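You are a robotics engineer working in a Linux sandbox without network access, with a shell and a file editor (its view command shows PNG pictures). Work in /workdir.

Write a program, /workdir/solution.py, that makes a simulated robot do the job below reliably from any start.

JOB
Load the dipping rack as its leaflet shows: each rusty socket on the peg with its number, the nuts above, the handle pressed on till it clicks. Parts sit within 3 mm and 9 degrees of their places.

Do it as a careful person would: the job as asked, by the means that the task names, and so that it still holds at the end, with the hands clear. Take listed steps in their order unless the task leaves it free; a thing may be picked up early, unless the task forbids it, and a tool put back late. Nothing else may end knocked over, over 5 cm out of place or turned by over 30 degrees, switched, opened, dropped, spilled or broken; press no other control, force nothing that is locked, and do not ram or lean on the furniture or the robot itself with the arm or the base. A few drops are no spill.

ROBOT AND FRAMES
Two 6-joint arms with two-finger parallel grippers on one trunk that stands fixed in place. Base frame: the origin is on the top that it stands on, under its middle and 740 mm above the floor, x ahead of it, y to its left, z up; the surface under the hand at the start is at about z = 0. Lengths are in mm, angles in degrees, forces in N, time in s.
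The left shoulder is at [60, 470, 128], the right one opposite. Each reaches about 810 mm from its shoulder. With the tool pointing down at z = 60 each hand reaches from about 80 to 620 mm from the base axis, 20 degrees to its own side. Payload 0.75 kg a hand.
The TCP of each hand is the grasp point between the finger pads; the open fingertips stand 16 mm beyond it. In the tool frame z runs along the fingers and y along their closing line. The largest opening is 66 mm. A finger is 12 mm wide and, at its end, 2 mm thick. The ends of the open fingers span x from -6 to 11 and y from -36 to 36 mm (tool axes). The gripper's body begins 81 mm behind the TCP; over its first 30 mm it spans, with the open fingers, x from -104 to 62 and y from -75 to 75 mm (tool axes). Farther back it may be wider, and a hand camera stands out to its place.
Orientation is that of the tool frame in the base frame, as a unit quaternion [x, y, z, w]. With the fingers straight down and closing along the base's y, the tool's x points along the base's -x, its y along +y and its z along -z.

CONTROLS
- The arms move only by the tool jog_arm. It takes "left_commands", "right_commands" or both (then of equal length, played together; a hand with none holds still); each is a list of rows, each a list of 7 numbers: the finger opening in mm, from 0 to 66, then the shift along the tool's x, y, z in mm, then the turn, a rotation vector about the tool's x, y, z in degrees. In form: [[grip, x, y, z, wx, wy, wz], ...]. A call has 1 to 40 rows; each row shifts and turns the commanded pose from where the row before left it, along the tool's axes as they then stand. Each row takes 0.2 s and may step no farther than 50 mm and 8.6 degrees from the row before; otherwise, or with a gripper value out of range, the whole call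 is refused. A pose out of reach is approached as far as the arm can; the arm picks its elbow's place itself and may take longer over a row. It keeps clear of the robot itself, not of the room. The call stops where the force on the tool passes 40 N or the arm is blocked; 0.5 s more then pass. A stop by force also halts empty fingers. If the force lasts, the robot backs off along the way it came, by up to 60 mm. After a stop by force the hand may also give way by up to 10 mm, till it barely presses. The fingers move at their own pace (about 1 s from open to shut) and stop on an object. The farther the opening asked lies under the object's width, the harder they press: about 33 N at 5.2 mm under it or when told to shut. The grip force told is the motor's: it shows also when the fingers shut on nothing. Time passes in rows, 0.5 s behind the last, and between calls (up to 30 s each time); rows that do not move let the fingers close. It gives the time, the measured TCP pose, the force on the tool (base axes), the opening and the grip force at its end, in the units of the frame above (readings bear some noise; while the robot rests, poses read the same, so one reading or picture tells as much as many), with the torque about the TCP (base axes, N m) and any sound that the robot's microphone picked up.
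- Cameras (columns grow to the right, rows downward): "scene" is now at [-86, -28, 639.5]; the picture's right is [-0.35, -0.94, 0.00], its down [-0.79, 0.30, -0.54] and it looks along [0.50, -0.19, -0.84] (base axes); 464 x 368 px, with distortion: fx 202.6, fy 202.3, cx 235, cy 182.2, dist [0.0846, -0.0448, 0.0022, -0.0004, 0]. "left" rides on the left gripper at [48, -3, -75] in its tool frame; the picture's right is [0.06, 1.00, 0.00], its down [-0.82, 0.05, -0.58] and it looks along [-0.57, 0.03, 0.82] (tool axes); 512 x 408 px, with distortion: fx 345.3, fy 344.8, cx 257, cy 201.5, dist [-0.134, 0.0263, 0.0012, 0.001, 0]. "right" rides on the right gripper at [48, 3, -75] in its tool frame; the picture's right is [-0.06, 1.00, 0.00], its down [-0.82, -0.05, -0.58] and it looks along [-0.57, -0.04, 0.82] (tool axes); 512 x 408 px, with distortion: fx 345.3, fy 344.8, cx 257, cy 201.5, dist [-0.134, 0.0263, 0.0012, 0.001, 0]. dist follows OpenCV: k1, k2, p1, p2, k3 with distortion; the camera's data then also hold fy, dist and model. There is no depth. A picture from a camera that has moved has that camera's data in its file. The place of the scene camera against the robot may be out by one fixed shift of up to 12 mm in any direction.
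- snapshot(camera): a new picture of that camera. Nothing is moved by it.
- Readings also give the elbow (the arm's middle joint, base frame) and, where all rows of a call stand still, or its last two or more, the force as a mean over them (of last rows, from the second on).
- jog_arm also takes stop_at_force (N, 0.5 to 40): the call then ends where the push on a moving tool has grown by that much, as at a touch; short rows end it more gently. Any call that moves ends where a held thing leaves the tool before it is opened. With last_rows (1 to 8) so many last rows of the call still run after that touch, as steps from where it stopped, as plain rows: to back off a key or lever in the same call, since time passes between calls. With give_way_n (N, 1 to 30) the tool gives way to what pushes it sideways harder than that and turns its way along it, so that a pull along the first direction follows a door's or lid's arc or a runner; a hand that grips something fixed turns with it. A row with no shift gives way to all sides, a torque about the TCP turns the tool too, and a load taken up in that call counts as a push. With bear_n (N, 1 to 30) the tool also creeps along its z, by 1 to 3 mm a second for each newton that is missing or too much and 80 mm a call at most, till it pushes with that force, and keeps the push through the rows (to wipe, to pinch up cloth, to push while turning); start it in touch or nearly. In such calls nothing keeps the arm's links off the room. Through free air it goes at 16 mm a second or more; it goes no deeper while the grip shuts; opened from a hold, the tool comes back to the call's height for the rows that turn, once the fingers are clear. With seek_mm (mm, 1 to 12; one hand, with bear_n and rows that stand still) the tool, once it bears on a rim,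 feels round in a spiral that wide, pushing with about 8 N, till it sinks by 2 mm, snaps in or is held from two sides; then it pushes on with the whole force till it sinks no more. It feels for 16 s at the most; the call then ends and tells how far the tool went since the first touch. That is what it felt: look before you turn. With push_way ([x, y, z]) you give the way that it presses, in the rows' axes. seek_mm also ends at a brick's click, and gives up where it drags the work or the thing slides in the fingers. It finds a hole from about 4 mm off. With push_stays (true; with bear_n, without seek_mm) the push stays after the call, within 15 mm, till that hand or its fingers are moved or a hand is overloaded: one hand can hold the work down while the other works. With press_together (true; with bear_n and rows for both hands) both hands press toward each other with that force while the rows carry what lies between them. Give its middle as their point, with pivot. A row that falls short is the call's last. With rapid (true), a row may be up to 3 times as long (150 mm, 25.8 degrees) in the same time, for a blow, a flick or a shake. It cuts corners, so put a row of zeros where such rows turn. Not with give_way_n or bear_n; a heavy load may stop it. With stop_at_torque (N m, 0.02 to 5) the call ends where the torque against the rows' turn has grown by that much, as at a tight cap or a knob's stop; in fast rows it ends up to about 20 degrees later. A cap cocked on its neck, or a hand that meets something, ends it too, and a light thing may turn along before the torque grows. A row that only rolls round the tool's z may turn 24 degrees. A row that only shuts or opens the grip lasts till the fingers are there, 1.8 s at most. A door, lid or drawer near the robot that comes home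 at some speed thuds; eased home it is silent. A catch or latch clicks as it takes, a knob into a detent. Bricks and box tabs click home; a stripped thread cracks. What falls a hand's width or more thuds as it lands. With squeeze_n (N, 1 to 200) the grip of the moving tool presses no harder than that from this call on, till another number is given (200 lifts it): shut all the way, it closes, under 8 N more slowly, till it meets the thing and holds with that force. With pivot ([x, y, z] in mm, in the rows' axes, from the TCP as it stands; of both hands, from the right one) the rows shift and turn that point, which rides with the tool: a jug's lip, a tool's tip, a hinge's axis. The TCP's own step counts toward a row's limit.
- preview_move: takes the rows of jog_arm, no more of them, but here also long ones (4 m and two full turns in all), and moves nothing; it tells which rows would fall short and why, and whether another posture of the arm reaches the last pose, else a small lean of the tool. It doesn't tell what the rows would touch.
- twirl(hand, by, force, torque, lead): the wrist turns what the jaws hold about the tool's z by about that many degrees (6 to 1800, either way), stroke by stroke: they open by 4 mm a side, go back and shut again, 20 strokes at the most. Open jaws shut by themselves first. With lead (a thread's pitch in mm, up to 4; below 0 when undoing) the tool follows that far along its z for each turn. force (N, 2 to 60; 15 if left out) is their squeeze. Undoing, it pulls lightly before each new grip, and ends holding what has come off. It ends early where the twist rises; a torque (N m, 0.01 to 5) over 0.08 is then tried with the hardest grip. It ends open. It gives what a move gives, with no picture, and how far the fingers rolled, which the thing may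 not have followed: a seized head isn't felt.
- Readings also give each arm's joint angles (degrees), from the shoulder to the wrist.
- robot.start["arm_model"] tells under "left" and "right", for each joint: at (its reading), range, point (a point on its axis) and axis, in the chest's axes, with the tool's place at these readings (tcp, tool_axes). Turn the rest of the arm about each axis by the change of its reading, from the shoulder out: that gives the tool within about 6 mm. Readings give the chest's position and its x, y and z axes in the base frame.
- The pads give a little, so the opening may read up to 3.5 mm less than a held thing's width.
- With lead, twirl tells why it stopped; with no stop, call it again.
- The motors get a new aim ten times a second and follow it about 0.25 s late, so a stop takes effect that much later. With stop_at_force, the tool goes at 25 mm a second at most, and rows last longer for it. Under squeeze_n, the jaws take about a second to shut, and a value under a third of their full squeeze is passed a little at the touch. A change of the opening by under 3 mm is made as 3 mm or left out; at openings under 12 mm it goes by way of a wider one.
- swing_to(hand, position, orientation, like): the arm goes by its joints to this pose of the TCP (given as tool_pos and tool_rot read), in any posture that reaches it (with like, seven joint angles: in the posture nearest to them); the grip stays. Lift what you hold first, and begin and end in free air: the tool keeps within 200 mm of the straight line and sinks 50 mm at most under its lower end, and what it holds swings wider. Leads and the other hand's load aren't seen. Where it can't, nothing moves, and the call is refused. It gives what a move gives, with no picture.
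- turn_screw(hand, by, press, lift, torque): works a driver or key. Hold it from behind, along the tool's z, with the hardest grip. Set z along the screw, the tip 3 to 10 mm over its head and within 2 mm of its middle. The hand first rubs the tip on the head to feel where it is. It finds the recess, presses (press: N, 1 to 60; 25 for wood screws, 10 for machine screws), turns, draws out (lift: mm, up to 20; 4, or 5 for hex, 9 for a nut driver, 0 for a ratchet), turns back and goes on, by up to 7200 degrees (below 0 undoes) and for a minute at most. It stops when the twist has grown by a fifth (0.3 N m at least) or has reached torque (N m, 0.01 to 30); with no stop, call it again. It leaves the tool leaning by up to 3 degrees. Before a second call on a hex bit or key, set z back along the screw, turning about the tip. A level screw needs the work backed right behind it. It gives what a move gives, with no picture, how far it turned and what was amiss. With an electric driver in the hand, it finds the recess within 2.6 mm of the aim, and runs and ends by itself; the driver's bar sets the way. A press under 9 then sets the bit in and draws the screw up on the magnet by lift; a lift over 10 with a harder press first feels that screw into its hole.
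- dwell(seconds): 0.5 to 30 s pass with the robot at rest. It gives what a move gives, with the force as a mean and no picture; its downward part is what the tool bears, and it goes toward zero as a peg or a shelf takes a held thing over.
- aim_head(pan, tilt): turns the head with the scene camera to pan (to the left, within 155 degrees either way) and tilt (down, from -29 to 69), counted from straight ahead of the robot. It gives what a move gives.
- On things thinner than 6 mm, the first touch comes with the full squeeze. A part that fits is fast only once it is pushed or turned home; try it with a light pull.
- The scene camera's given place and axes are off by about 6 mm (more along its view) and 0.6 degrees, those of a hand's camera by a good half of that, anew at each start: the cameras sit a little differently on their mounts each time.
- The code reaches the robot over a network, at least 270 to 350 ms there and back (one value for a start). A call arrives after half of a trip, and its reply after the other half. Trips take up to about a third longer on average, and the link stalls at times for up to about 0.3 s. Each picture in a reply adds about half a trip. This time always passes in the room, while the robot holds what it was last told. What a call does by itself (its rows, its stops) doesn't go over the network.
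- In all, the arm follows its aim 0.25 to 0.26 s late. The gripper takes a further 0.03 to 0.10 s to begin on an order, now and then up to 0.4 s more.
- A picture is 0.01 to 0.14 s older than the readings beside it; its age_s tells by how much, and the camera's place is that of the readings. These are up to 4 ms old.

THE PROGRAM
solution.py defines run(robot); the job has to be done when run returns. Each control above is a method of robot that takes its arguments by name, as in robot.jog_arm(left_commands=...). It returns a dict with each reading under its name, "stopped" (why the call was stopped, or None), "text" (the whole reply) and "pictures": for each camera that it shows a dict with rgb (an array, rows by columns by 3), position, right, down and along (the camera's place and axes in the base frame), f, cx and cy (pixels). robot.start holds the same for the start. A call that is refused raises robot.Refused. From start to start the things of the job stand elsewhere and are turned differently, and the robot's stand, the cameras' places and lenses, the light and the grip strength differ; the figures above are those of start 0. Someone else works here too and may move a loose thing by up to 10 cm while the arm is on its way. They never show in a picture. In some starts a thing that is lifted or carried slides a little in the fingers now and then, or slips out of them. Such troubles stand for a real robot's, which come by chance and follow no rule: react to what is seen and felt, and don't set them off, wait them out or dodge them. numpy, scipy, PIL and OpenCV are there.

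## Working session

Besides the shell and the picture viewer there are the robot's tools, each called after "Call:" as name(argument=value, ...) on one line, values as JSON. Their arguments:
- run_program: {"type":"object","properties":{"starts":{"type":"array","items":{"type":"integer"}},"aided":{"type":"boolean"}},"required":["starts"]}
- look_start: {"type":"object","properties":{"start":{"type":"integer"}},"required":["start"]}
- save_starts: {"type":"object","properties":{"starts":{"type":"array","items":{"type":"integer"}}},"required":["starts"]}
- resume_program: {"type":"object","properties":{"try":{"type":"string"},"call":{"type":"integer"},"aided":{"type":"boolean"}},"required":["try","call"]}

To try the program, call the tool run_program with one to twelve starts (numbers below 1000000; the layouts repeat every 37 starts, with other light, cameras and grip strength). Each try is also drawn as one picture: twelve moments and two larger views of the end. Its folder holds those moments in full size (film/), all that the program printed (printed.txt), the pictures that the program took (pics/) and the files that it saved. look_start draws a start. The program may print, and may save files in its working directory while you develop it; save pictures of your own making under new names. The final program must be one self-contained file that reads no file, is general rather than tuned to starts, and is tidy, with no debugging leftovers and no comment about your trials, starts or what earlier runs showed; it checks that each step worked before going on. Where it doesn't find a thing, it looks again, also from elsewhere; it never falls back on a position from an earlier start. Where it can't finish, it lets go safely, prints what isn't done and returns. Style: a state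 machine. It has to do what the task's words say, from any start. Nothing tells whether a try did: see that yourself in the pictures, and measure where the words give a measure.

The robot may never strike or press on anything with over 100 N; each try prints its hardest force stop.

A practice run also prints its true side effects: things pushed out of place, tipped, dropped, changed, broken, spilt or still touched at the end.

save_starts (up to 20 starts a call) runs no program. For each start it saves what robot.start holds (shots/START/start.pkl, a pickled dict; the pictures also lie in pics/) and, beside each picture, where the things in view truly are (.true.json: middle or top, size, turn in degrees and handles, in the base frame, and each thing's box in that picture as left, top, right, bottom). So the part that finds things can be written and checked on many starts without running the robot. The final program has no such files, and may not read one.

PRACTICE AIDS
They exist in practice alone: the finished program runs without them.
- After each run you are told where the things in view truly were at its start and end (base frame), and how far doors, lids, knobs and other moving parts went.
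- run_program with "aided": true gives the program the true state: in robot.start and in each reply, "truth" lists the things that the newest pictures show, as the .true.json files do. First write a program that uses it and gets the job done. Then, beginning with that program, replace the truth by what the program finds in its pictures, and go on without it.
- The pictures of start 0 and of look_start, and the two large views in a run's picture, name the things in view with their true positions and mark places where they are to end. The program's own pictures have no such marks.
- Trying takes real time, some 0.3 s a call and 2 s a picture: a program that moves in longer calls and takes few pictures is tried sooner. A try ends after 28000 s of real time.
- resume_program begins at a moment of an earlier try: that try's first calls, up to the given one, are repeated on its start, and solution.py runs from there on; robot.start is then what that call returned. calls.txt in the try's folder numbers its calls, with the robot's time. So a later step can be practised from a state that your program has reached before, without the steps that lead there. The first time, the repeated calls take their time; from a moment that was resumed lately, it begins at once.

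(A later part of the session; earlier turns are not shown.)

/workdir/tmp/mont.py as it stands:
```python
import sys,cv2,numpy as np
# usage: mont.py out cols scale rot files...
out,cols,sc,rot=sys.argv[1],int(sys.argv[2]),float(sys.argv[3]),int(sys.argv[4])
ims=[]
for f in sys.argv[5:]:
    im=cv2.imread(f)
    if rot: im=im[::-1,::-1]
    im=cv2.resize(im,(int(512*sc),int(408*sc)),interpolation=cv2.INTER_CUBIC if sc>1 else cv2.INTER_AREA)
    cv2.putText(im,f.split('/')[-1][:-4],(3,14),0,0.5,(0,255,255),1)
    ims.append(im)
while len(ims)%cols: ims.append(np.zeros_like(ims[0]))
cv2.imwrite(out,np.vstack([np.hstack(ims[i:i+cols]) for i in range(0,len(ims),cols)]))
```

```bash
cd /workdir; head -60 runs/005_start0/printed.txt | cut -c1-330
```

```text
{'stopped': None, 'text': 'every row is in reach', 'every row is in reach': '', 'truth': [{'name': 'rusty size twelve socket', 'centre': [260.0, 28.0, 13.0], 'size': [18.0, 18.0, 25.0], 'yaw': -160.0, 'tilt': 0, 'foot_top_z': [0.0, 25.0]}, {'name': 'rusty size fourteen socket', 'centre': [298.0, 119.0, 14.0], 'size': [20.0, 20.0
{'stopped': None, 'text': 'right hand would fall short: row 1 (row 1: joint 5 at its end (1 is at the shoulder); short by 250.0 mm and 0.0 degrees; no clear posture reaches the last pose from here)', 'right hand would fall short': 'row 1 (row 1: joint 5 at its end (1 is at the shoulder); short by 250.0 mm and 0.0 degrees; no cle
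GO left [300. 350. 250.] err [ 1.2 -0.9 -0.4] [-0.34 -0.11  0.23] None [26.4, -17.0, 0.0, 103.7, 0.3, 93.0, 26.5] [3.5, -2.5, 2.0] 65.9 3.1
GO right [ 192.47 -127.77  159.74] err [2.13 0.87 1.86] [ 0.35 -0.78 -0.35] None [64.4, 18.0, 0.0, 81.8, 7.9, 103.1, 20.1] [-0.3, -2.3, 1.4] 65.9 5.8
GO right [ 192.47 -127.77   64.74] err [0.73 1.37 4.56] [ 0.45 -0.59 -0.14] None [64.5, 23.4, 0.0, 91.9, 7.9, 87.8, 17.8] [1.1, 1.4, 2.4] 65.9 7.8
GO right [ 192.47 -127.77  159.74] err [ 1.33 -1.13 -9.84] [-1.38  0.19 -0.05] None [64.4, 19.4, 0.0, 82.5, 7.9, 103.0, 19.6] [1.1, 0.5, -3.0] 65.9 10.1
GO right [270.47  34.23 154.74] err [-26.97 -57.63   1.16] [-0.3  -0.24  0.02] None [64.5, 50.2, 0.0, 27.8, 9.5, 125.5, 23.4] [-4.1, -9.0, -3.4] 65.9 11.7
GO right [270.47  34.23  59.74] err [-27.77 -55.93  -3.54] [-0.7   0.08 -0.08] None [64.6, 49.8, 0.0, 47.7, 8.3, 106.7, 20.4] [4.2, 7.5, 0.2] 65.9 13.8
GO right [270.47  34.23 154.74] err [-26.57 -57.23   0.06] [-0.12 -0.44 -0.13] None [64.5, 50.3, 0.0, 27.7, 9.5, 125.3, 23.6] [-1.6, -4.4, -0.8] 65.9 16.0
GO right [404.47  45.23 157.74] err [-160.57  -68.13   -3.04] [-0.12 -0.44 -0.13] None [64.5, 50.3, 0.0, 27.8, 9.5, 125.3, 23.6] [-2.9, -6.4, -2.2] 65.9 17.1
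GO right [404.47  45.23  62.74] err [-159.57  -68.43   -8.44] [-0.68 -0.04 -0.17] None [64.3, 49.8, 0.0, 48.3, 8.1, 106.2, 20.1] [3.8, 9.1, 0.5] 65.9 19.1
GO right [404.47  45.23 157.74] err [-158.17  -68.53   -1.34] [ 0.04 -0.49 -0.04] None [64.2, 50.3, 0.0, 27.3, 9.3, 125.5, 23.1] [-5.0, -9.9, -2.9] 65.9 21.3
GO right [ 280. -200.  200.] err [-148.6  -48.   -12.1] [-1.6   1.95  2.29] stopped in row 10 (right hand): the arm was blocked (upper arm on something outside); the commanded pose is now the measured one [71.0, -21.8, 0.0, 119.7, 1.3, 84.4, 68.5] [-1.3, -1.0, -2.7] 65.9 24.4
GO left [308.47 112.77 155.74] err [ 0.13  1.53 -0.54] [ 0.24 -0.    0.4 ] None [53.4, 34.3, 0.0, 57.0, 3.9, 113.7, 9.6] [-4.9, 5.8, -2.1] 65.9 27.1
GO left [308.47 112.77  60.74] err [ 0.63 -1.07  2.26] [-0.31 -0.02  0.27] None [53.4, 37.8, 0.0, 68.5, 3.9, 98.3, 8.3] [-0.1, 0.8, 2.0] 65.9 29.2
GO left [308.47 112.77 155.74] err [  0.53   1.23 -13.54] [1.35 0.98 0.09] None [53.4, 35.7, 0.0, 57.3, 3.9, 113.4, 9.2] [-1.0, -0.1, -2.7] 65.9 31.4
GO left [422.47 133.77 163.74] err [-37.47  -5.37  -2.64] [-0.01  0.34  0.38] None [46.0, 47.7, 0.0, 31.6, 1.1, 126.0, 1.9] [-7.8, 8.2, -2.9] 65.9 32.9
GO left [422.47 133.77  68.74] err [-36.77  -6.77  -2.94] [-0.3   0.22  0.41] None [46.1, 47.1, 0.0, 50.9, 1.0, 107.0, 1.4] [2.8, -2.6, 1.7] 65.9 35.0
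GO left [422.47 133.77 163.74] err [-36.47  -5.77  -4.54] [-0.07  0.27  0.23] None [46.1, 47.9, 0.0, 31.5, 0.9, 125.7, 1.5] [-8.1, 8.2, -2.6] 65.9 37.2
GO left [197.47 119.77 148.74] err [-35.67  -6.77 -10.04] [ 0.96 -0.12 -0.15] None [69.0, 19.9, 0.0, 83.7, 9.7, 100.1, 23.7] [2.0, -7.5, 0.6] 65.9 39.6
GO left [197.47 119.77  53.74] err [-35.97  -8.07  -0.34] [-0.41 -0.49  0.14] None [69.0, 25.0, 0.0, 92.8, 9.7, 84.9, 21.3] [-0.6, -0.9, 2.1] 65.9 41.7
GO left [197.47 119.77 148.74] err [-37.17  -3.57 -14.14] [1.34 0.08 0.04] None [69.0, 19.8, 0.0, 84.9, 9.7, 99.5, 23.8] [0.5, -0.2, -2.7] 65.9 44.0
GO left [339.47 219.77 153.74] err [-39.47  -4.67  -9.24] [0.36 0.58 0.43] None [46.2, 17.2, 0.0, 86.7, 0.9, 101.8, 1.5] [-1.7, 1.2, -2.7] 65.9 46.1
GO left [339.47 219.77  58.74] err [-36.77  -7.37  -0.64] [-0.65 -0.26  0.33] None [46.3, 23.0, 0.0, 95.1, 0.9, 86.4, 1.2] [1.0, -0.1, 2.5] 65.9 48.2
GO left [339.47 219.77 153.74] err [-38.67  -5.07 -13.64] [0.69 0.98 0.02] None [46.2, 18.0, 0.0, 86.7, 0.8, 101.6, 1.1] [1.6, 0.0, -3.1] 65.9 50.4
GO left [355.39 253.82  45.67] err [-37.69  -6.72  -4.37] [-0.    0.17  0.11] None [35.0, 8.0, 0.0, 118.6, 12.3, 54.8, -101.2] [3.4, -2.5, 0.9] 65.9 54.6
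GO left [327.99 264.33  45.67] err [-37.19  -6.63  -6.27] [-0.24  0.17 -0.24] None [37.8, -0.2, 0.0, 130.1, 10.9, 43.8, -53.9] [4.2, -2.6, -1.1] 65.9 58.1
GO left [301.18 252.39  45.67] err [-36.48  -6.99  -6.27] [-0.    0.03  0.31] None [48.7, -3.4, 0.0, 133.9, -2.6, 39.8, 11.8] [2.9, -3.1, -1.8] 65.9 61.5
GO left [290.67 224.99  45.67] err [-38.47  -3.59  -4.97] [0.15 0.01 0.23] None [58.0, 1.1, 0.0, 128.1, -12.3, 47.2, 72.3] [-0.4, 0.3, 0.2] 65.9 65.0
GO left [302.61 198.18  45.67] err [-38.41  -3.68  -4.57] [ 0.07 -0.25 -0.25] None [59.0, 9.9, 0.0, 116.0, -11.3, 58.0, 116.1] [-2.0, 3.9, 0.7] 65.9 68.4
GO left [300. 350. 250.] err [-38.7  -5.2  -9.9] [0.34 0.34 0.34] None [32.0, -22.7, 0.0, 110.4, -0.1, 92.9, 32.2] [-0.1, -0.2, -3.1] 65.9 71.6
GO right [261.18 -97.03 136.62] err [-154.18  -51.17  -10.22] [-1.12  1.4   2.3 ] None [75.5, 8.0, 0.0, 102.0, 10.1, 87.5, 50.8] [-0.6, -4.6, -0.4] 65.9 73.9
GO right [ 246.12 -178.78  160.54] err [-149.42  -46.72   -8.64] [-1.63  1.66  2.68] None [73.0, -14.0, 0.0, 120.9, 10.6, 81.3, 17.3] [1.0, 3.9, 1.7] 65.9 77.0
GO right [ 305.8  -159.07  156.4 ] err [-153.3   -46.63  -10.5 ] [-1.01  2.01  2.33] None [69.6, 2.2, 0.0, 106.3, 1.6, 93.8, -15.8] [-2.2, -4.4, -1.2] 65.9 80.0
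GO right [ 219.96 -146.43  171.72] err [-150.86  -48.17   -8.72] [-1.63  1.85  2.51] None [83.2, -12.2, 0.0, 116.3, 7.0, 79.3, 48.5] [0.9, 5.7, 1.6] 65.9 83.6
GO right [ 250.93 -175.23  145.15] err [-150.73  -47.07   -8.95] [-1.48  1.73  2.43] None [76.2, -13.3, 0.0, 122.7, 5.9, 76.9, 15.4] [0.3, 4.4, -0.3] 65.9 86.5
GO right [ 230.07 -165.64  179.6 ] err [-150.37  -49.96  -12.9 ] [-1.91  1.83  2.92] None [75.5, -15.0, 0.0, 119.0, 13.1, 82.1, 40.5] [-0.4, 0.6, -3.3] 65.9 89.3
GO right [ 237.9  -149.67  177.15] err [-151.5   -49.83   -8.55] [-1.09  1.77  2.19] None [78.5, -5.5, 0.0, 109.5, 8.1, 91.0, 31.6] [-1.6, -4.4, -2.8] 65.9 91.7
GO right [ 277.9  -224.    156.01] err [-153.6   -42.6   -19.51] [-4.51  2.99  3.6 ] stopped in row 11 (right hand): the arm was blocked (upper arm on something outside); the commanded pose is now the measured one [75.1, -21.4, 0.0, 129.6, -2.9, 77.0, -18.0] [0.0, -1.2, -1.6] 65.9 95.4
GO right [ 281.43 -195.65  135.  ] err [-156.33  -47.25  -22.5 ] [-4.84  3.03  3.49] None [76.4, -14.5, 0.0, 128.6, -2.9, 71.9, -9.5] [-1.3, -4.4, -0.6] 65.9 97.7
GO right [ 326.24 -161.26  135.  ] err [-159.94  -43.04  -26.4 ] [-4.55  3.19  3.47] None [70.7, 5.0, 0.0, 110.0, -3.6, 85.9, -26.3] [-1.6, -5.0, -1.0] 65.9 100.3
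GO right [ 349.47 -226.72  165.87] err [-152.17  -35.78  -23.07] [-4.64  3.19  3.38] None [55.0, -16.0, 0.0, 123.6, 1.9, 75.8, -61.2] [2.5, 3.7, 1.0] 65.9 103.1
GO right [ 420.91 -124.19  158.55] err [-160.71  -36.21  -35.05] [-4.48  3.29  2.94] None [55.3, 9.1, 0.0, 99.0, 3.4, 78.4, -118.4] [-3.4, -4.6, -1.1] 65.9 106.9
GO right [ 396.67 -127.9   185.46] err [-158.97  -34.5   -40.86] [-5.52  3.98  3.68] None [61.6, 7.4, 0.0, 97.3, -2.9, 84.8, -99.9] [-0.8, 0.1, -3.6] 65.9 109.3
GO right [ 357.66 -102.76  218.47] err [-158.86  -34.14  -39.87] [-5.33  3.24  3.67] None [79.8, 6.2, 0.0, 95.3, -22.8, 88.9, -91.5] [0.7, -0.6, -2.3] 65.9 112.1
GO right [ 399.7  -105.95  135.  ] err [-162.    -36.15  -30.1 ] [-4.09  2.66  3.34] None [61.5, 9.7, 0.0, 101.8, 0.0, 73.0, -111.9] [1.6, 0.6, 2.8] 65.9 114.9
GO right [368.64 -95.29 135.  ] err [-163.44  -41.51  -33.  ] [-4.31  3.23  3.71] None [72.6, 11.4, 0.0, 101.2, -11.5, 77.4, -97.6] [-1.6, -4.9, -0.1] 65.9 117.3
GO right [ 349.75 -111.03  182.82] err [-159.65  -33.37  -36.22] [-4.7   3.45  3.35] None [80.6, 4.8, 0.0, 103.2, -22.5, 81.3, -87.8] [1.1, 6.2, -0.3] 65.9 119.7
GO right [ 326.38 -182.97  186.62] err [-153.78  -34.43  -27.12] [-4.7   2.71  3.75] None [72.7, -3.7, 0.0, 109.6, -9.3, 90.0, -39.9] [1.7, 4.2, 0.8] 65.9 123.6
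GO right [ 346.89 -127.44  162.12] err [-158.69  -37.26  -26.62] [-4.03  3.01  2.89] None [77.0, -3.6, 0.0, 113.9, -17.5, 69.2, -85.0] [0.5, -0.4, 2.1] 65.9 127.4
GO right [ 368.5  -103.56  182.75] err [-160.5   -37.14  -34.75] [-4.38  2.88  3.37] None [73.8, 2.4, 0.0, 103.8, -15.0, 75.0, -96.5] [-1.8, -4.7, -1.9] 65.9 129.6
GO right [371.73 -90.79 135.  ] err [-164.63  -41.01  -34.8 ] [-4.45  3.    3.13] None [70.3, 12.3, 0.0, 99.8, -7.2, 77.3, -100.8] [-1.0, -4.6, -0.3] 65.9 131.9
GO right [ 354.31 -114.24  135.  ] err [-161.61  -38.96  -34.7 ] [-5.24  3.62  3.34] None [73.9, 7.8, 0.0, 106.6, -11.9, 75.2, -95.7] [2.1, 6.2, -0.3] 65.9 133.9
GO right [ 382.46 -157.86  135.  ] err [-157.76  -35.84  -33.7 ] [-4.63  3.14  3.67] None [60.7, 6.7, 0.0, 107.7, -2.5, 78.9, -80.5] [3.0, 5.4, -1.0] 65.9 136.9
GO right [ 365.4  -162.85  185.15] err [-157.4   -37.15  -36.15] [-5.32  3.91  3.61] None [64.8, 3.9, 0.0, 102.5, -5.5, 91.2, -66.4] [0.4, -0.1, -3.5] 65.9 139.1
GO right [ 384.66 -134.91  200.3 ] err [-157.86  -31.69  -35.8 ] [-5.    3.24  3.29] None [65.6, -1.0, 0.0, 103.8, -7.9, 77.8, -106.6] [1.9, 6.0, 1.4] 65.9 142.5
GO right [415.37 -88.57 167.17] err [-163.67  -35.23  -38.37] [-4.43  3.1   3.37] None [64.2, 16.3, 0.0, 88.2, -6.4, 86.2, -108.2] [-2.6, -5.6, -1.9] 65.9 144.9
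GO right [ 345.08 -156.07  135.  ] err [-157.88  -39.83  -30.8 ] [-4.97  3.19  3.33] None [66.2, 1.9, 0.0, 112.9, -1.6, 76.7, -56.4] [3.4, 5.0, -0.1] 65.9 148.6
GO right [ 324.04 -126.57  171.95] err [-159.04  -40.63  -29.65] [-4.4  3.4  3.2] None [79.0, 5.3, 0.0, 102.6, -13.1, 88.7, -53.6] [-0.5, -5.5, -2.3] 65.9 151.3
GO right [ 266.06 -214.83  154.24] err [-153.06  -42.07  -19.44] [-4.77  2.98  4.15] None [68.3, -18.9, 0.0, 128.4, 8.7, 77.7, 0.6] [2.2, 4.4, 1.0] 65.9 155.7
```

```bash
cd /workdir; grep -o "hand would fall short': .*" runs/005_start0/printed.txt | cut -c1-300; P=runs/005_start0/pics; ls $P/*.png | sed -n 4,15p; python3 tmp/mont.py tmp/m.png 4 0.9 1 $(ls $P/*.png | sed -n 4,15p)
```

```text
hand would fall short': 'row 1 (row 1: joint 5 at its end (1 is at the shoulder); short by 250.0 mm and 0.0 degrees; no clear posture reaches the last pose from here)', 'truth': [{'name': 'rusty size twelve socket', 'centre': [260.0, 28.0, 13.0], 'size': [18.0, 18.0, 25.0], 'yaw': -160.0, 'tilt': 0,
runs/005_start0/pics/007_right.png
runs/005_start0/pics/012_right.png
runs/005_start0/pics/017_right.png
runs/005_start0/pics/023_left.png
runs/005_start0/pics/029_left.png
runs/005_start0/pics/034_left.png
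runs/005_start0/pics/039_left.png
runs/005_start0/pics/043_left.png
runs/005_start0/pics/045_left.png
runs/005_start0/pics/048_left.png
runs/005_start0/pics/050_left.png
runs/005_start0/pics/053_left.png
```

View /workdir/runs/005_start0/film.png

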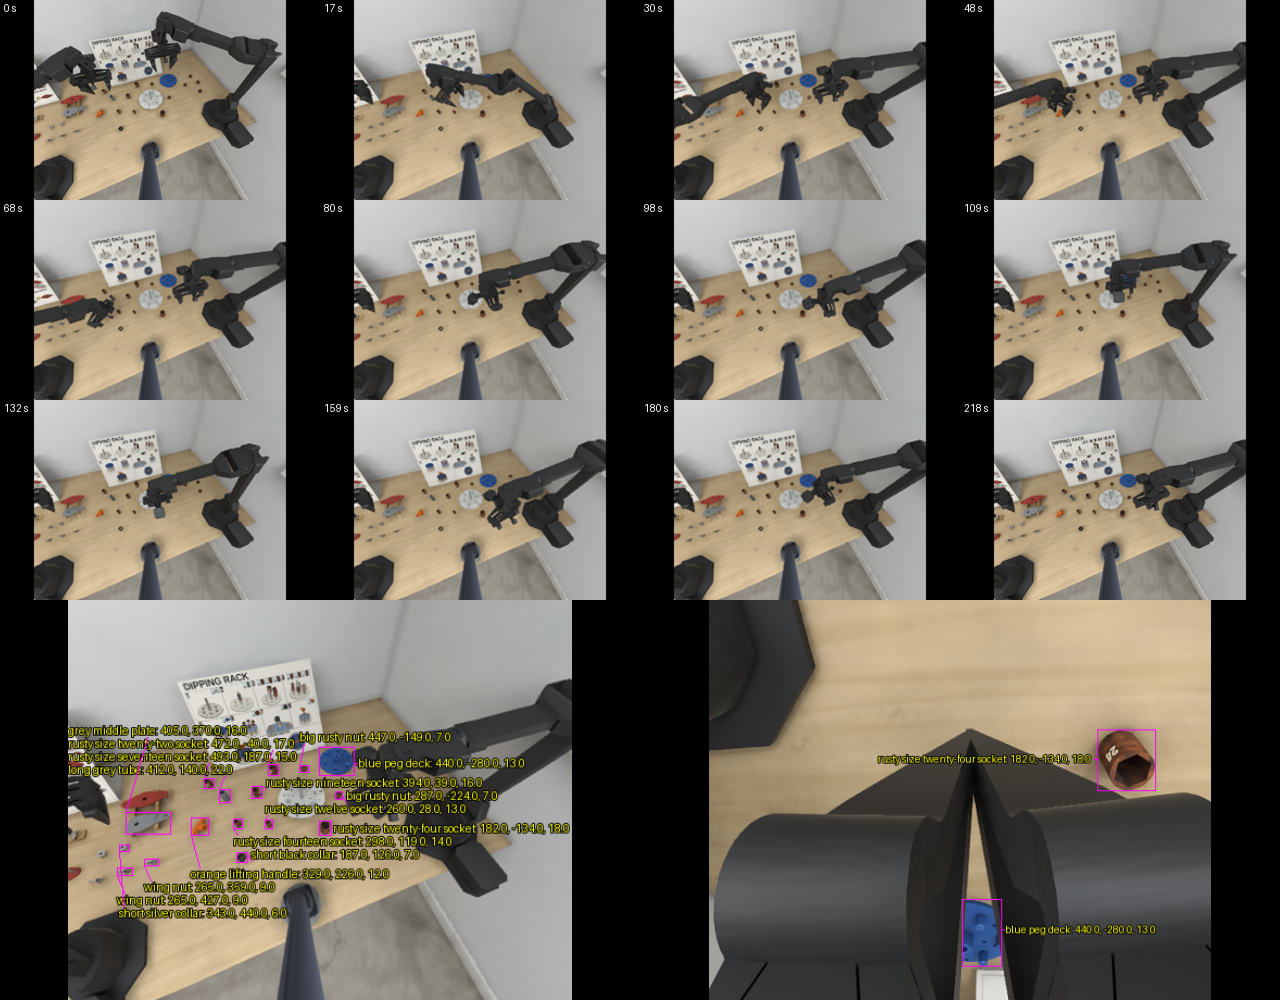

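View /workdir/tmp/m.png

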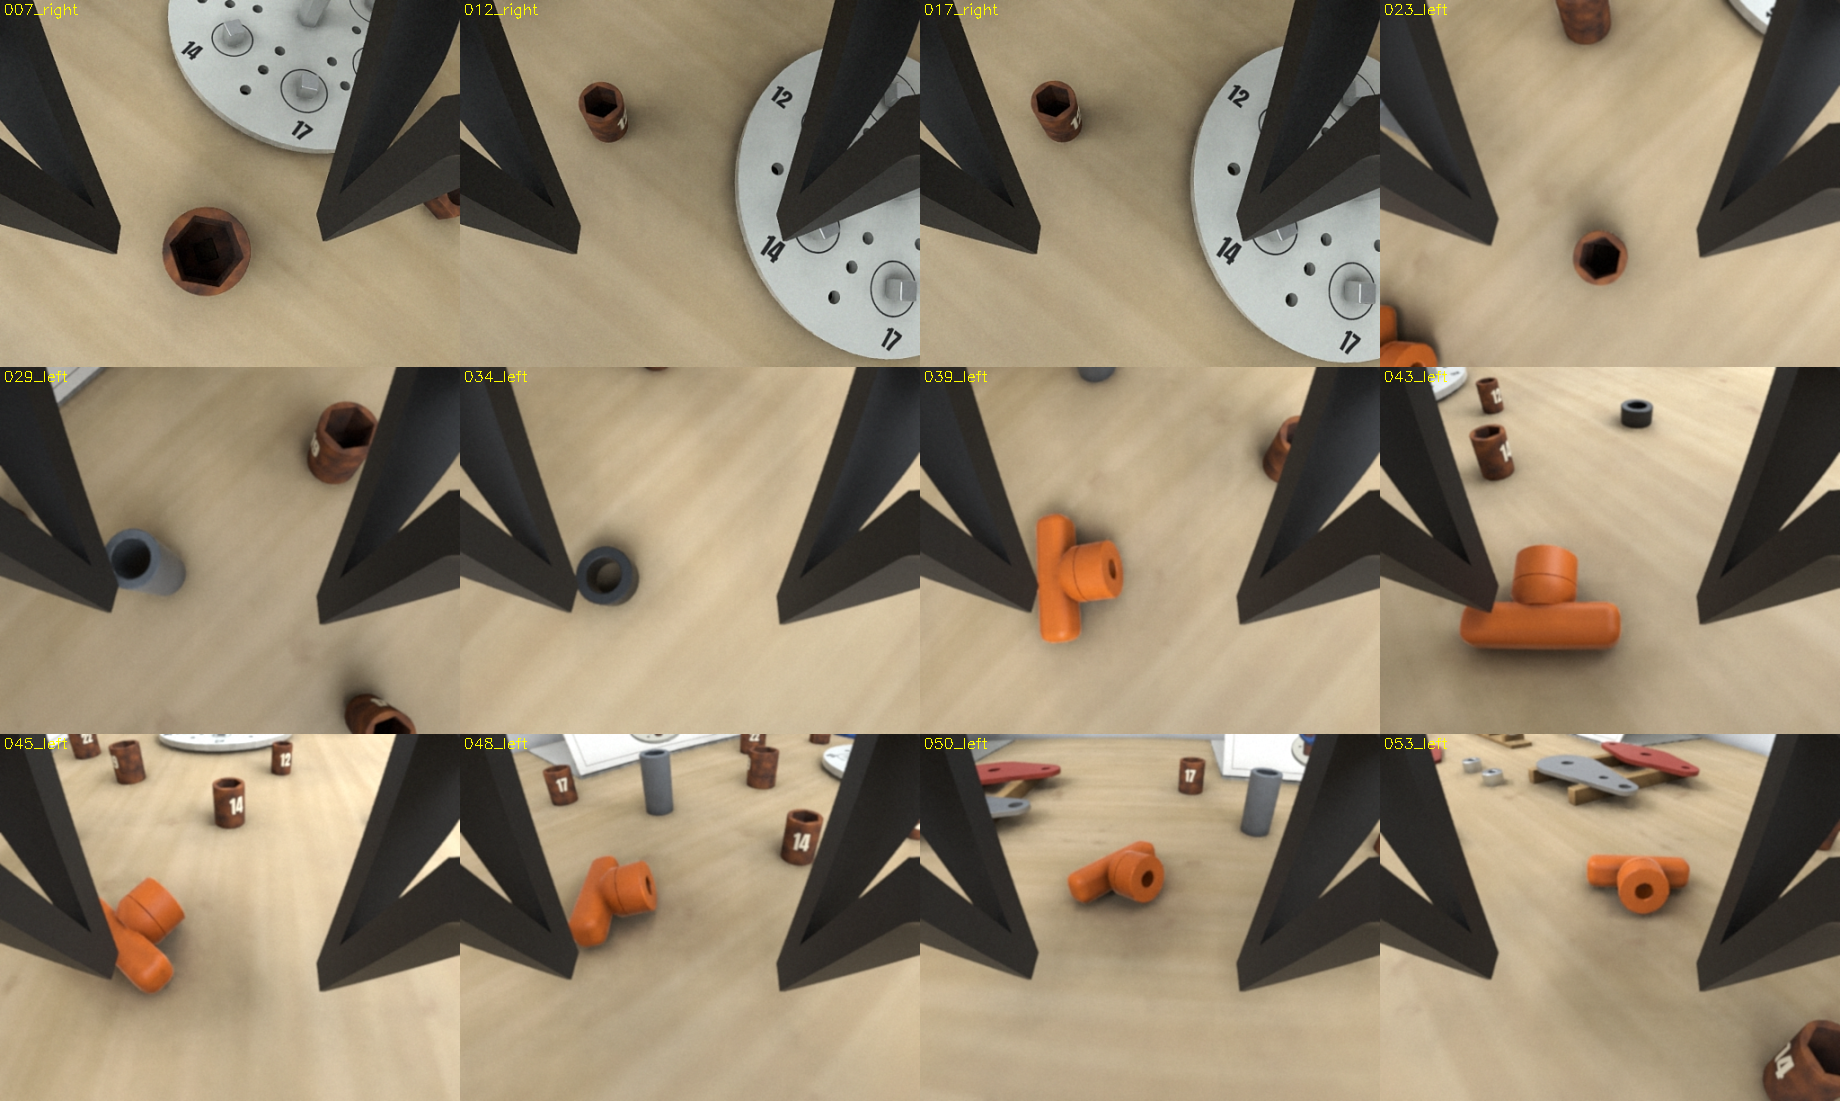

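```bash
cd /workdir; P=runs/005_start0/pics; python3 tmp/mont.py tmp/m.png 4 0.8 1 $(ls $P/*.png | tail -8); python3 -c "
import cv2,numpy as np
o=[]
for f,c in [('007_right',(230,279)),('023_left',(245,287)),('029_left',(150,215)),('034_left',(165,232))]:
    im=cv2.imread('$P/'+f+'.png')[::-1,::-1]
    cr=im[c[1]-55:c[1]+55,c[0]-55:c[0]+55].astype(float)
    cr=np.clip((cr/120)**0.5*255,0,255).astype(np.uint8)
    o.append(cv2.resize(cr,(409,409),interpolation=cv2.INTER_CUBIC))
m=cv2.imread('tmp/m.png'); cv2.imwrite('tmp/m.png',np.vstack([m,np.hstack(o)]))
"
```

```text
(no output)
```

View /workdir/tmp/m.png

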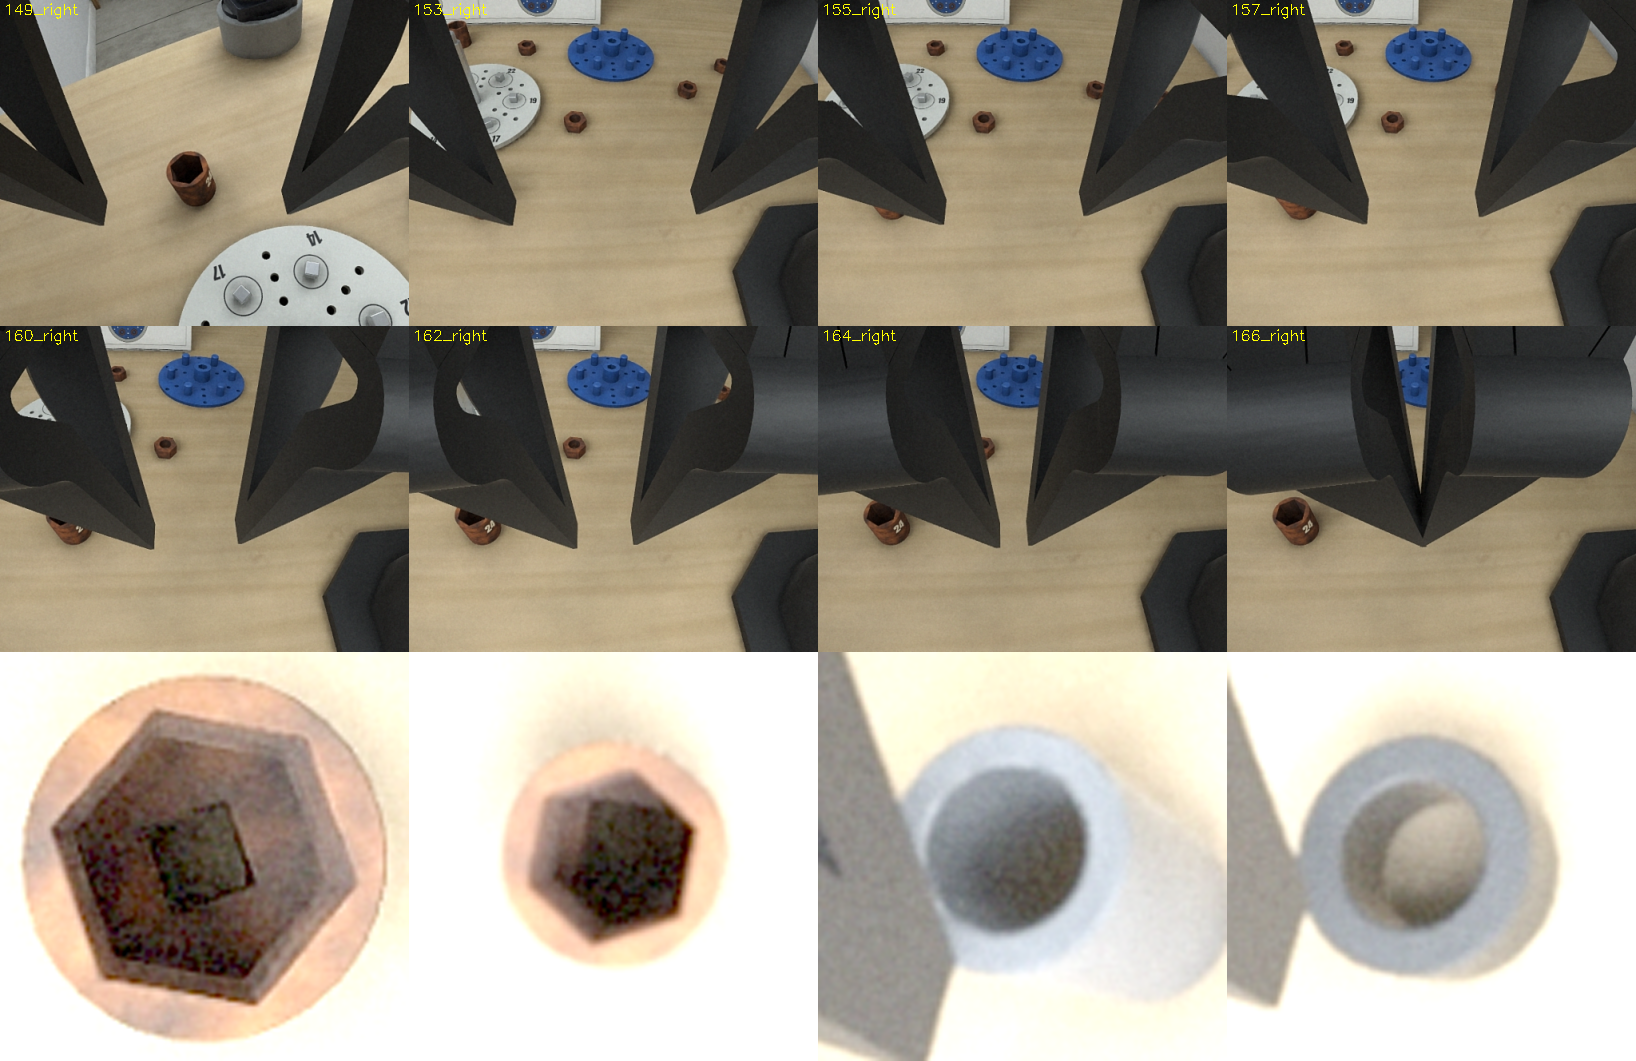

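```bash
cd /workdir
cat > tmp/kin.py <<'E'
import numpy as np
from scipy.spatial.transform import Rotation as Rot
SIDE={'left':1.0,'right':-1.0}
def rx(a): c,s=np.cos(np.radians(a)),np.sin(np.radians(a)); return np.array([[1,0,0],[0,c,-s],[0,s,c]])
def ry(a): c,s=np.cos(np.radians(a)),np.sin(np.radians(a)); return np.array([[c,0,s],[0,1,0],[-s,0,c]])
def rz(a): c,s=np.cos(np.radians(a)),np.sin(np.radians(a)); return np.array([[c,-s,0],[s,c,0],[0,0,1]])
def fk(h,q,full=False):
    s=SIDE[h]; o=np.array([60,470*s,128.])
    R1=rz(-s*q[0]); R2=R1@ry(q[1]); e=o+R2@[60,0,300]
    R3=R2@ry(q[2]); w=e+R3@[0,0,300]
    R4=R3@rz(-s*q[3]); R5=R4@ry(q[4]); R6=R5@rz(-s*q[5])
    p=w+R6@[0,0,199.7]
    if full: return p,R6,[o,o,e,w,w,w],[-s*R1[:,2],R1[:,1],R2[:,1],-s*R3[:,2],R4[:,1],-s*R5[:,2]]
    return p,R6
def ik(h,p,R):
    s=SIDE[h]; w=p-R[:,2]*199.7-np.array([60,470*s,128.])
    q1=-s*np.degrees(np.arctan2(w[1],w[0])); r=np.hypot(w[0],w[1]); d=np.hypot(r,w[2]); L=np.hypot(60,300); off=np.degrees(np.arctan2(60,300))
    c=(d*d-L*L-300**2)/(2*L*300)
    if abs(c)>1: return None
    b=np.arccos(c); a=np.arctan2(r,w[2])-np.arctan2(300*np.sin(b),L+300*np.cos(b))
    q2=np.degrees(a)-off; q3=np.degrees(b)+off
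    M=(rz(-s*q1)@ry(q2+q3)).T@R
    q5=np.degrees(np.arccos(np.clip(M[2,2],-1,1))); q4=-s*np.degrees(np.arctan2(M[1,2],M[0,2])); q6=-s*np.degrees(np.arctan2(M[2,1],-M[2,0]))
    return np.array([q1,q2,q3,q4,q5,q6])
def qread(r,h): return np.delete(np.array(r[h+'_joint angles'],float),2)
E
cat > tmp/t1.py <<'E'
import sys,pickle; sys.path.insert(0,'/workdir/tmp')
from kin import *
np.set_printoptions(precision=2,suppress=True,linewidth=160)
L=pickle.load(open('runs/005_start0/log.pkl','rb'))
for e in L[::4]:
    h=e['cam']; r=e['r']; q=qread(r,h); p,R=fk(h,q); Rm=Rot.from_quat(r[h+'_tool_rot']).as_matrix()
    pic=e['pic']; Rc=np.array([pic['right'],pic['down'],pic['along']]).T
    print(h,p-r[h+'_tool_pos'],np.degrees(Rot.from_matrix(R.T@Rm).as_rotvec()),ik(h,np.array(r[h+'_tool_pos']),Rm)-q, R.T@(pic['position']-p),np.degrees(Rot.from_matrix(R.T@Rc).as_rotvec()))
import cv2
for i,pts in [(0,[(289,92),(408,224),(228,290)])]:
    pic=pickle.load(open(f'shots/{i}/start.pkl','rb'))['pictures']['scene']
    K=np.array([[pic['f'],0,pic['cx']],[0,pic['fy'],pic['cy']],[0,0,1]])
    u=cv2.undistortPoints(np.array(pts,float)[:,None],K,pic['dist'])[:,0]
    d=np.c_[u,np.ones(len(u))]@np.array([pic['right'],pic['down'],pic['along']])
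    print(pic['position']-d*(pic['position'][2]/d[:,2:]))
for i in range(0,37,6):
    s=pickle.load(open(f'shots/{i}/start.pkl','rb'))
    for h in ('left','right'):
        p,R=fk(h,qread(s,h)); pic=s['pictures'][h]; Rc=np.array([pic['right'],pic['down'],pic['along']]).T
        print(i,h,R.T@(pic['position']-p),np.degrees(Rot.from_matrix(R.T@Rc).as_rotvec()),pic['cx'],pic['cy'],pic['dist'])
E
python3 tmp/t1.py
```

```text
right [0.43 0.26 0.01] [ 0.03 -0.06 -0.06] [ 0.05 -0.1   0.15 -0.02 -0.1  -0.01] [ 48.48   2.96 -74.98] [-26.79 -28.51  90.19]
left [ 0.08 -0.34 -0.25] [ 0.02 -0.07 -0.11] [-0.02 -0.17  0.25  0.01 -0.15  0.08] [ 47.68  -3.33 -74.67] [-28.13 -26.48  83.52]
left [ 0.2   0.04 -0.21] [-0.09 -0.09 -0.01] [ 0.03 -0.11  0.11  0.02 -0.12  0.02] [ 47.46  -2.94 -74.41] [-28.29 -26.48  83.55]
right [0.27 0.72 0.17] [0.06 0.08 0.11] [ 0.   -0.06  0.14  0.02  0.01  0.09] [ 48.09   2.5  -75.02] [-26.76 -28.58  90.25]
right [0.2  0.6  0.39] [-0.01  0.03  0.05] [-0.   -0.07  0.15  0.02 -0.05  0.04] [ 48.54   2.96 -75.  ] [-26.78 -28.53  90.29]
right [-0.26  0.07  0.08] [ 0.08 -0.18  0.12] [-0.02 -0.12  0.12 -0.05 -0.18  0.11] [ 48.11   2.45 -75.04] [-26.9  -28.64  90.21]
right [0.2  0.26 0.33] [-0.08 -0.04  0.13] [-0.01  0.01  0.06  0.03  0.01  0.12] [ 48.15   3.13 -75.  ] [-26.87 -28.48  90.26]
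right [ 0.38  0.04 -0.16] [ 0.14 -0.06  0.03] [ 0.03 -0.12  0.09  0.06 -0.11  0.03] [ 47.99   3.19 -75.26] [-26.83 -28.55  90.16]
right [ 0.09  0.46 -0.33] [0.19 0.06 0.08] [ 0.   -0.23  0.24 -0.03 -0.21  0.09] [ 48.19   3.46 -75.34] [-26.82 -28.56  90.28]
right [0.41 0.27 0.15] [-0.07 -0.01  0.  ] [ 0.05 -0.03  0.06 -0.01  0.04  0.05] [ 47.61   2.85 -74.74] [-26.96 -28.4   90.17]
right [0.22 0.46 0.31] [-0.03 -0.01  0.  ] [-0.02 -0.08  0.14  0.03 -0.06 -0.03] [ 48.41   3.02 -74.8 ] [-26.77 -28.55  90.26]
right [-0.15  0.88  0.3 ] [0.05 0.03 0.1 ] [-0.04 -0.09  0.17 -0.01 -0.02  0.05] [ 48.14   2.12 -74.98] [-26.74 -28.63  90.26]
right [0.32 0.25 0.34] [ 0.05  0.01 -0.06] [ 0.07 -0.06  0.12 -0.04 -0.09  0.02] [ 48.37   3.26 -74.52] [-26.83 -28.46  90.15]
right [-0.41  0.45 -0.18] [-0.07 -0.07  0.17] [-0.07 -0.14  0.08 -0.06 -0.02  0.11] [ 47.72   2.43 -75.23] [-26.91 -28.64  90.23]
right [0.36 0.41 0.25] [-0.01  0.02  0.08] [ 0.05 -0.09  0.12  0.03 -0.04  0.13] [ 47.98   2.49 -74.86] [-26.84 -28.61  90.22]
[[ 710.97 -625.25    0.  ]
 [ -48.42 -635.14    0.  ]
 [ -26.59  -30.01    0.  ]]
0 left [ 47.91  -2.94 -74.65] [-28.07 -26.55  83.53] 257.0 201.5 [-0.13  0.03  0.    0.    0.  ]
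0 right [ 48.12   2.58 -75.38] [-26.97 -28.58  90.23] 257.0 201.5 [-0.13  0.03  0.    0.    0.  ]
6 left [ 47.72  -1.75 -74.09] [-28.16 -26.43  83.55] 257.0 201.5 [-0.13  0.03  0.    0.    0.  ]
6 right [ 48.4    3.17 -75.12] [-26.85 -28.56  90.24] 257.0 201.5 [-0.13  0.03  0.    0.    0.  ]
12 left [ 49.04  -2.97 -75.02] [-28.16 -26.58  83.6 ] 257.0 201.5 [-0.13  0.03  0.    0.    0.  ]
12 right [ 48.09   2.58 -75.18] [-27.05 -28.66  90.21] 257.0 201.5 [-0.13  0.03  0.    0.    0.  ]
18 left [ 48.54  -3.02 -74.16] [-28.23 -26.51  83.52] 257.0 201.5 [-0.13  0.03  0.    0.    0.  ]
18 right [ 48.34   2.72 -75.18] [-27.01 -28.56  90.26] 257.0 201.5 [-0.13  0.03  0.    0.    0.  ]
24 left [ 47.28  -2.8  -74.64] [-28.15 -26.6   83.55] 257.0 201.5 [-0.13  0.03  0.    0.    0.  ]
24 right [ 48.61   3.08 -75.2 ] [-26.86 -28.57  90.24] 257.0 201.5 [-0.13  0.03  0.    0.    0.  ]
30 left [ 47.42  -2.52 -74.9 ] [-28.18 -26.53  83.52] 257.0 201.5 [-0.13  0.03  0.    0.    0.  ]
30 right [ 48.22   2.9  -75.29] [-27.05 -28.65  90.21] 257.0 201.5 [-0.13  0.03  0.    0.    0.  ]
36 left [ 47.27  -2.   -74.38] [-28.24 -26.48  83.58] 257.0 201.5 [-0.13  0.03  0.    0.    0.  ]
36 right [ 48.6    2.77 -74.91] [-26.91 -28.55  90.19] 257.0 201.5 [-0.13  0.03  0.    0.    0.  ]
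```

```bash
cd /workdir; cat > tmp/cam.py <<'E'
import numpy as np, cv2
def intr(pic): return np.array([[pic['f'],0,pic['cx']],[0,pic['fy'],pic['cy']],[0,0,1.]]),np.array(pic['dist'],float)
def campose(pic):
    R=np.array([pic['right'],pic['down'],pic['along']]).T; u,_,v=np.linalg.svd(R); return np.array(pic['position'],float),u@v
def projc(pic,X):
    x=X[...,0]/X[...,2]; y=X[...,1]/X[...,2]; k1,k2,p1,p2,k3=pic['dist']; r2=np.minimum(x*x+y*y,2.5); f=1+r2*(k1+r2*(k2+r2*k3))
    return np.stack([pic['f']*(x*f+2*p1*x*y+p2*(r2+2*x*x))+pic['cx'],pic['fy']*(y*f+p1*(r2+2*y*y)+2*p2*x*y)+pic['cy']],-1)
def proj(pic,P,pose=None):
    c,R=pose or campose(pic); return projc(pic,(P-c)@R)
def rays(pic,uv):
    K,d=intr(pic); u=cv2.undistortPointsIter(np.array(uv,float).reshape(-1,1,2),K,d,None,None,(3,30,1e-6))[:,0]; return np.c_[u,np.ones(len(u))]
def onplane(pic,uv,z,pose=None):
    c,R=pose or campose(pic); d=rays(pic,uv)@R.T; return c+d*((z-c[2])/d[:,2:])
def topview(pic,x0,x1,y0,y1,res,z=0,pose=None):
    xs=np.arange(x1,x0,-res); ys=np.arange(y1,y0,-res); X,Y=np.meshgrid(xs,ys,indexing='ij')
    uv=proj(pic,np.stack([X,Y,X*0+z],-1),pose).astype(np.float32)
    return cv2.remap(pic['rgb'],uv[...,0],uv[...,1],cv2.INTER_CUBIC),xs,ys
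E
cat > tmp/t2.py <<'E'
import sys,pickle; sys.path.insert(0,'/workdir/tmp')
from cam import *
B={}
ims=[]
for i in range(37):
    pic=pickle.load(open(f'shots/{i}/start.pkl','rb'))['pictures']['scene']
    im,xs,ys=topview(pic,-100,800,-800,500,3,5)
    f=im.astype(np.float32); w=f[...,2]
    k=np.zeros((71,71),np.float32); cv2.circle(k,(35,35),35,-1,-1); k/=-k.sum()*1; k2=np.zeros_like(k); cv2.circle(k2,(35,35),26,1,-1); k=np.where(k2>0,k2/k2.sum(),k/np.abs(k[k2==0].sum()))
    s=cv2.filter2D(w,-1,k); s[xs>480]=-99; s[xs<100]=-99; s[:,ys>150]=-99; s[:,ys<-350]=-99
    a,b=np.unravel_index(s.argmax(),s.shape); B[i]=(xs[a],ys[b]); print(i,B[i],end='; ')
    cv2.circle(im,(b,a),27,(255,0,0),1); ims.append(im[:,:,::-1])
pickle.dump(B,open('tmp/bases.pkl','wb'))
cv2.imwrite('tmp/m.png',np.vstack([np.hstack(ims[r*4:r*4+4]) for r in range(3)]))
E
python3 tmp/t2.py | sed 's/np.int64//g'
```

```text
0 ((323), (-103)); 1 ((275), (-97)); 2 ((269), (-160)); 3 ((332), (-106)); 4 ((335), (-97)); 5 ((326), (-94)); 6 ((341), (-199)); 7 ((326), (-106)); 8 ((320), (-208)); 9 ((326), (-94)); 10 ((326), (-103)); 11 ((332), (-202)); 12 ((332), (-94)); 13 ((287), (-139)); 14 ((311), (-88)); 15 ((314), (-100)); 16 ((335), (-85)); 17 ((314), (-106)); 18 ((269), (-109)); 19 ((326), (-97)); 20 ((281), (-145)); 21 ((311), (-94)); 22 ((311), (-91)); 23 ((326), (-151)); 24 ((329), (-103)); 25 ((320), (-103)); 26 ((323), (-91)); 27 ((317), (-103)); 28 ((314), (-91)); 29 ((311), (-187)); 30 ((323), (-100)); 31 ((332), (-94)); 32 ((269), (-94)); 33 ((323), (-94)); 34 ((335), (-85)); 35 ((323), (-97)); 36 ((317), (-100)); 
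```

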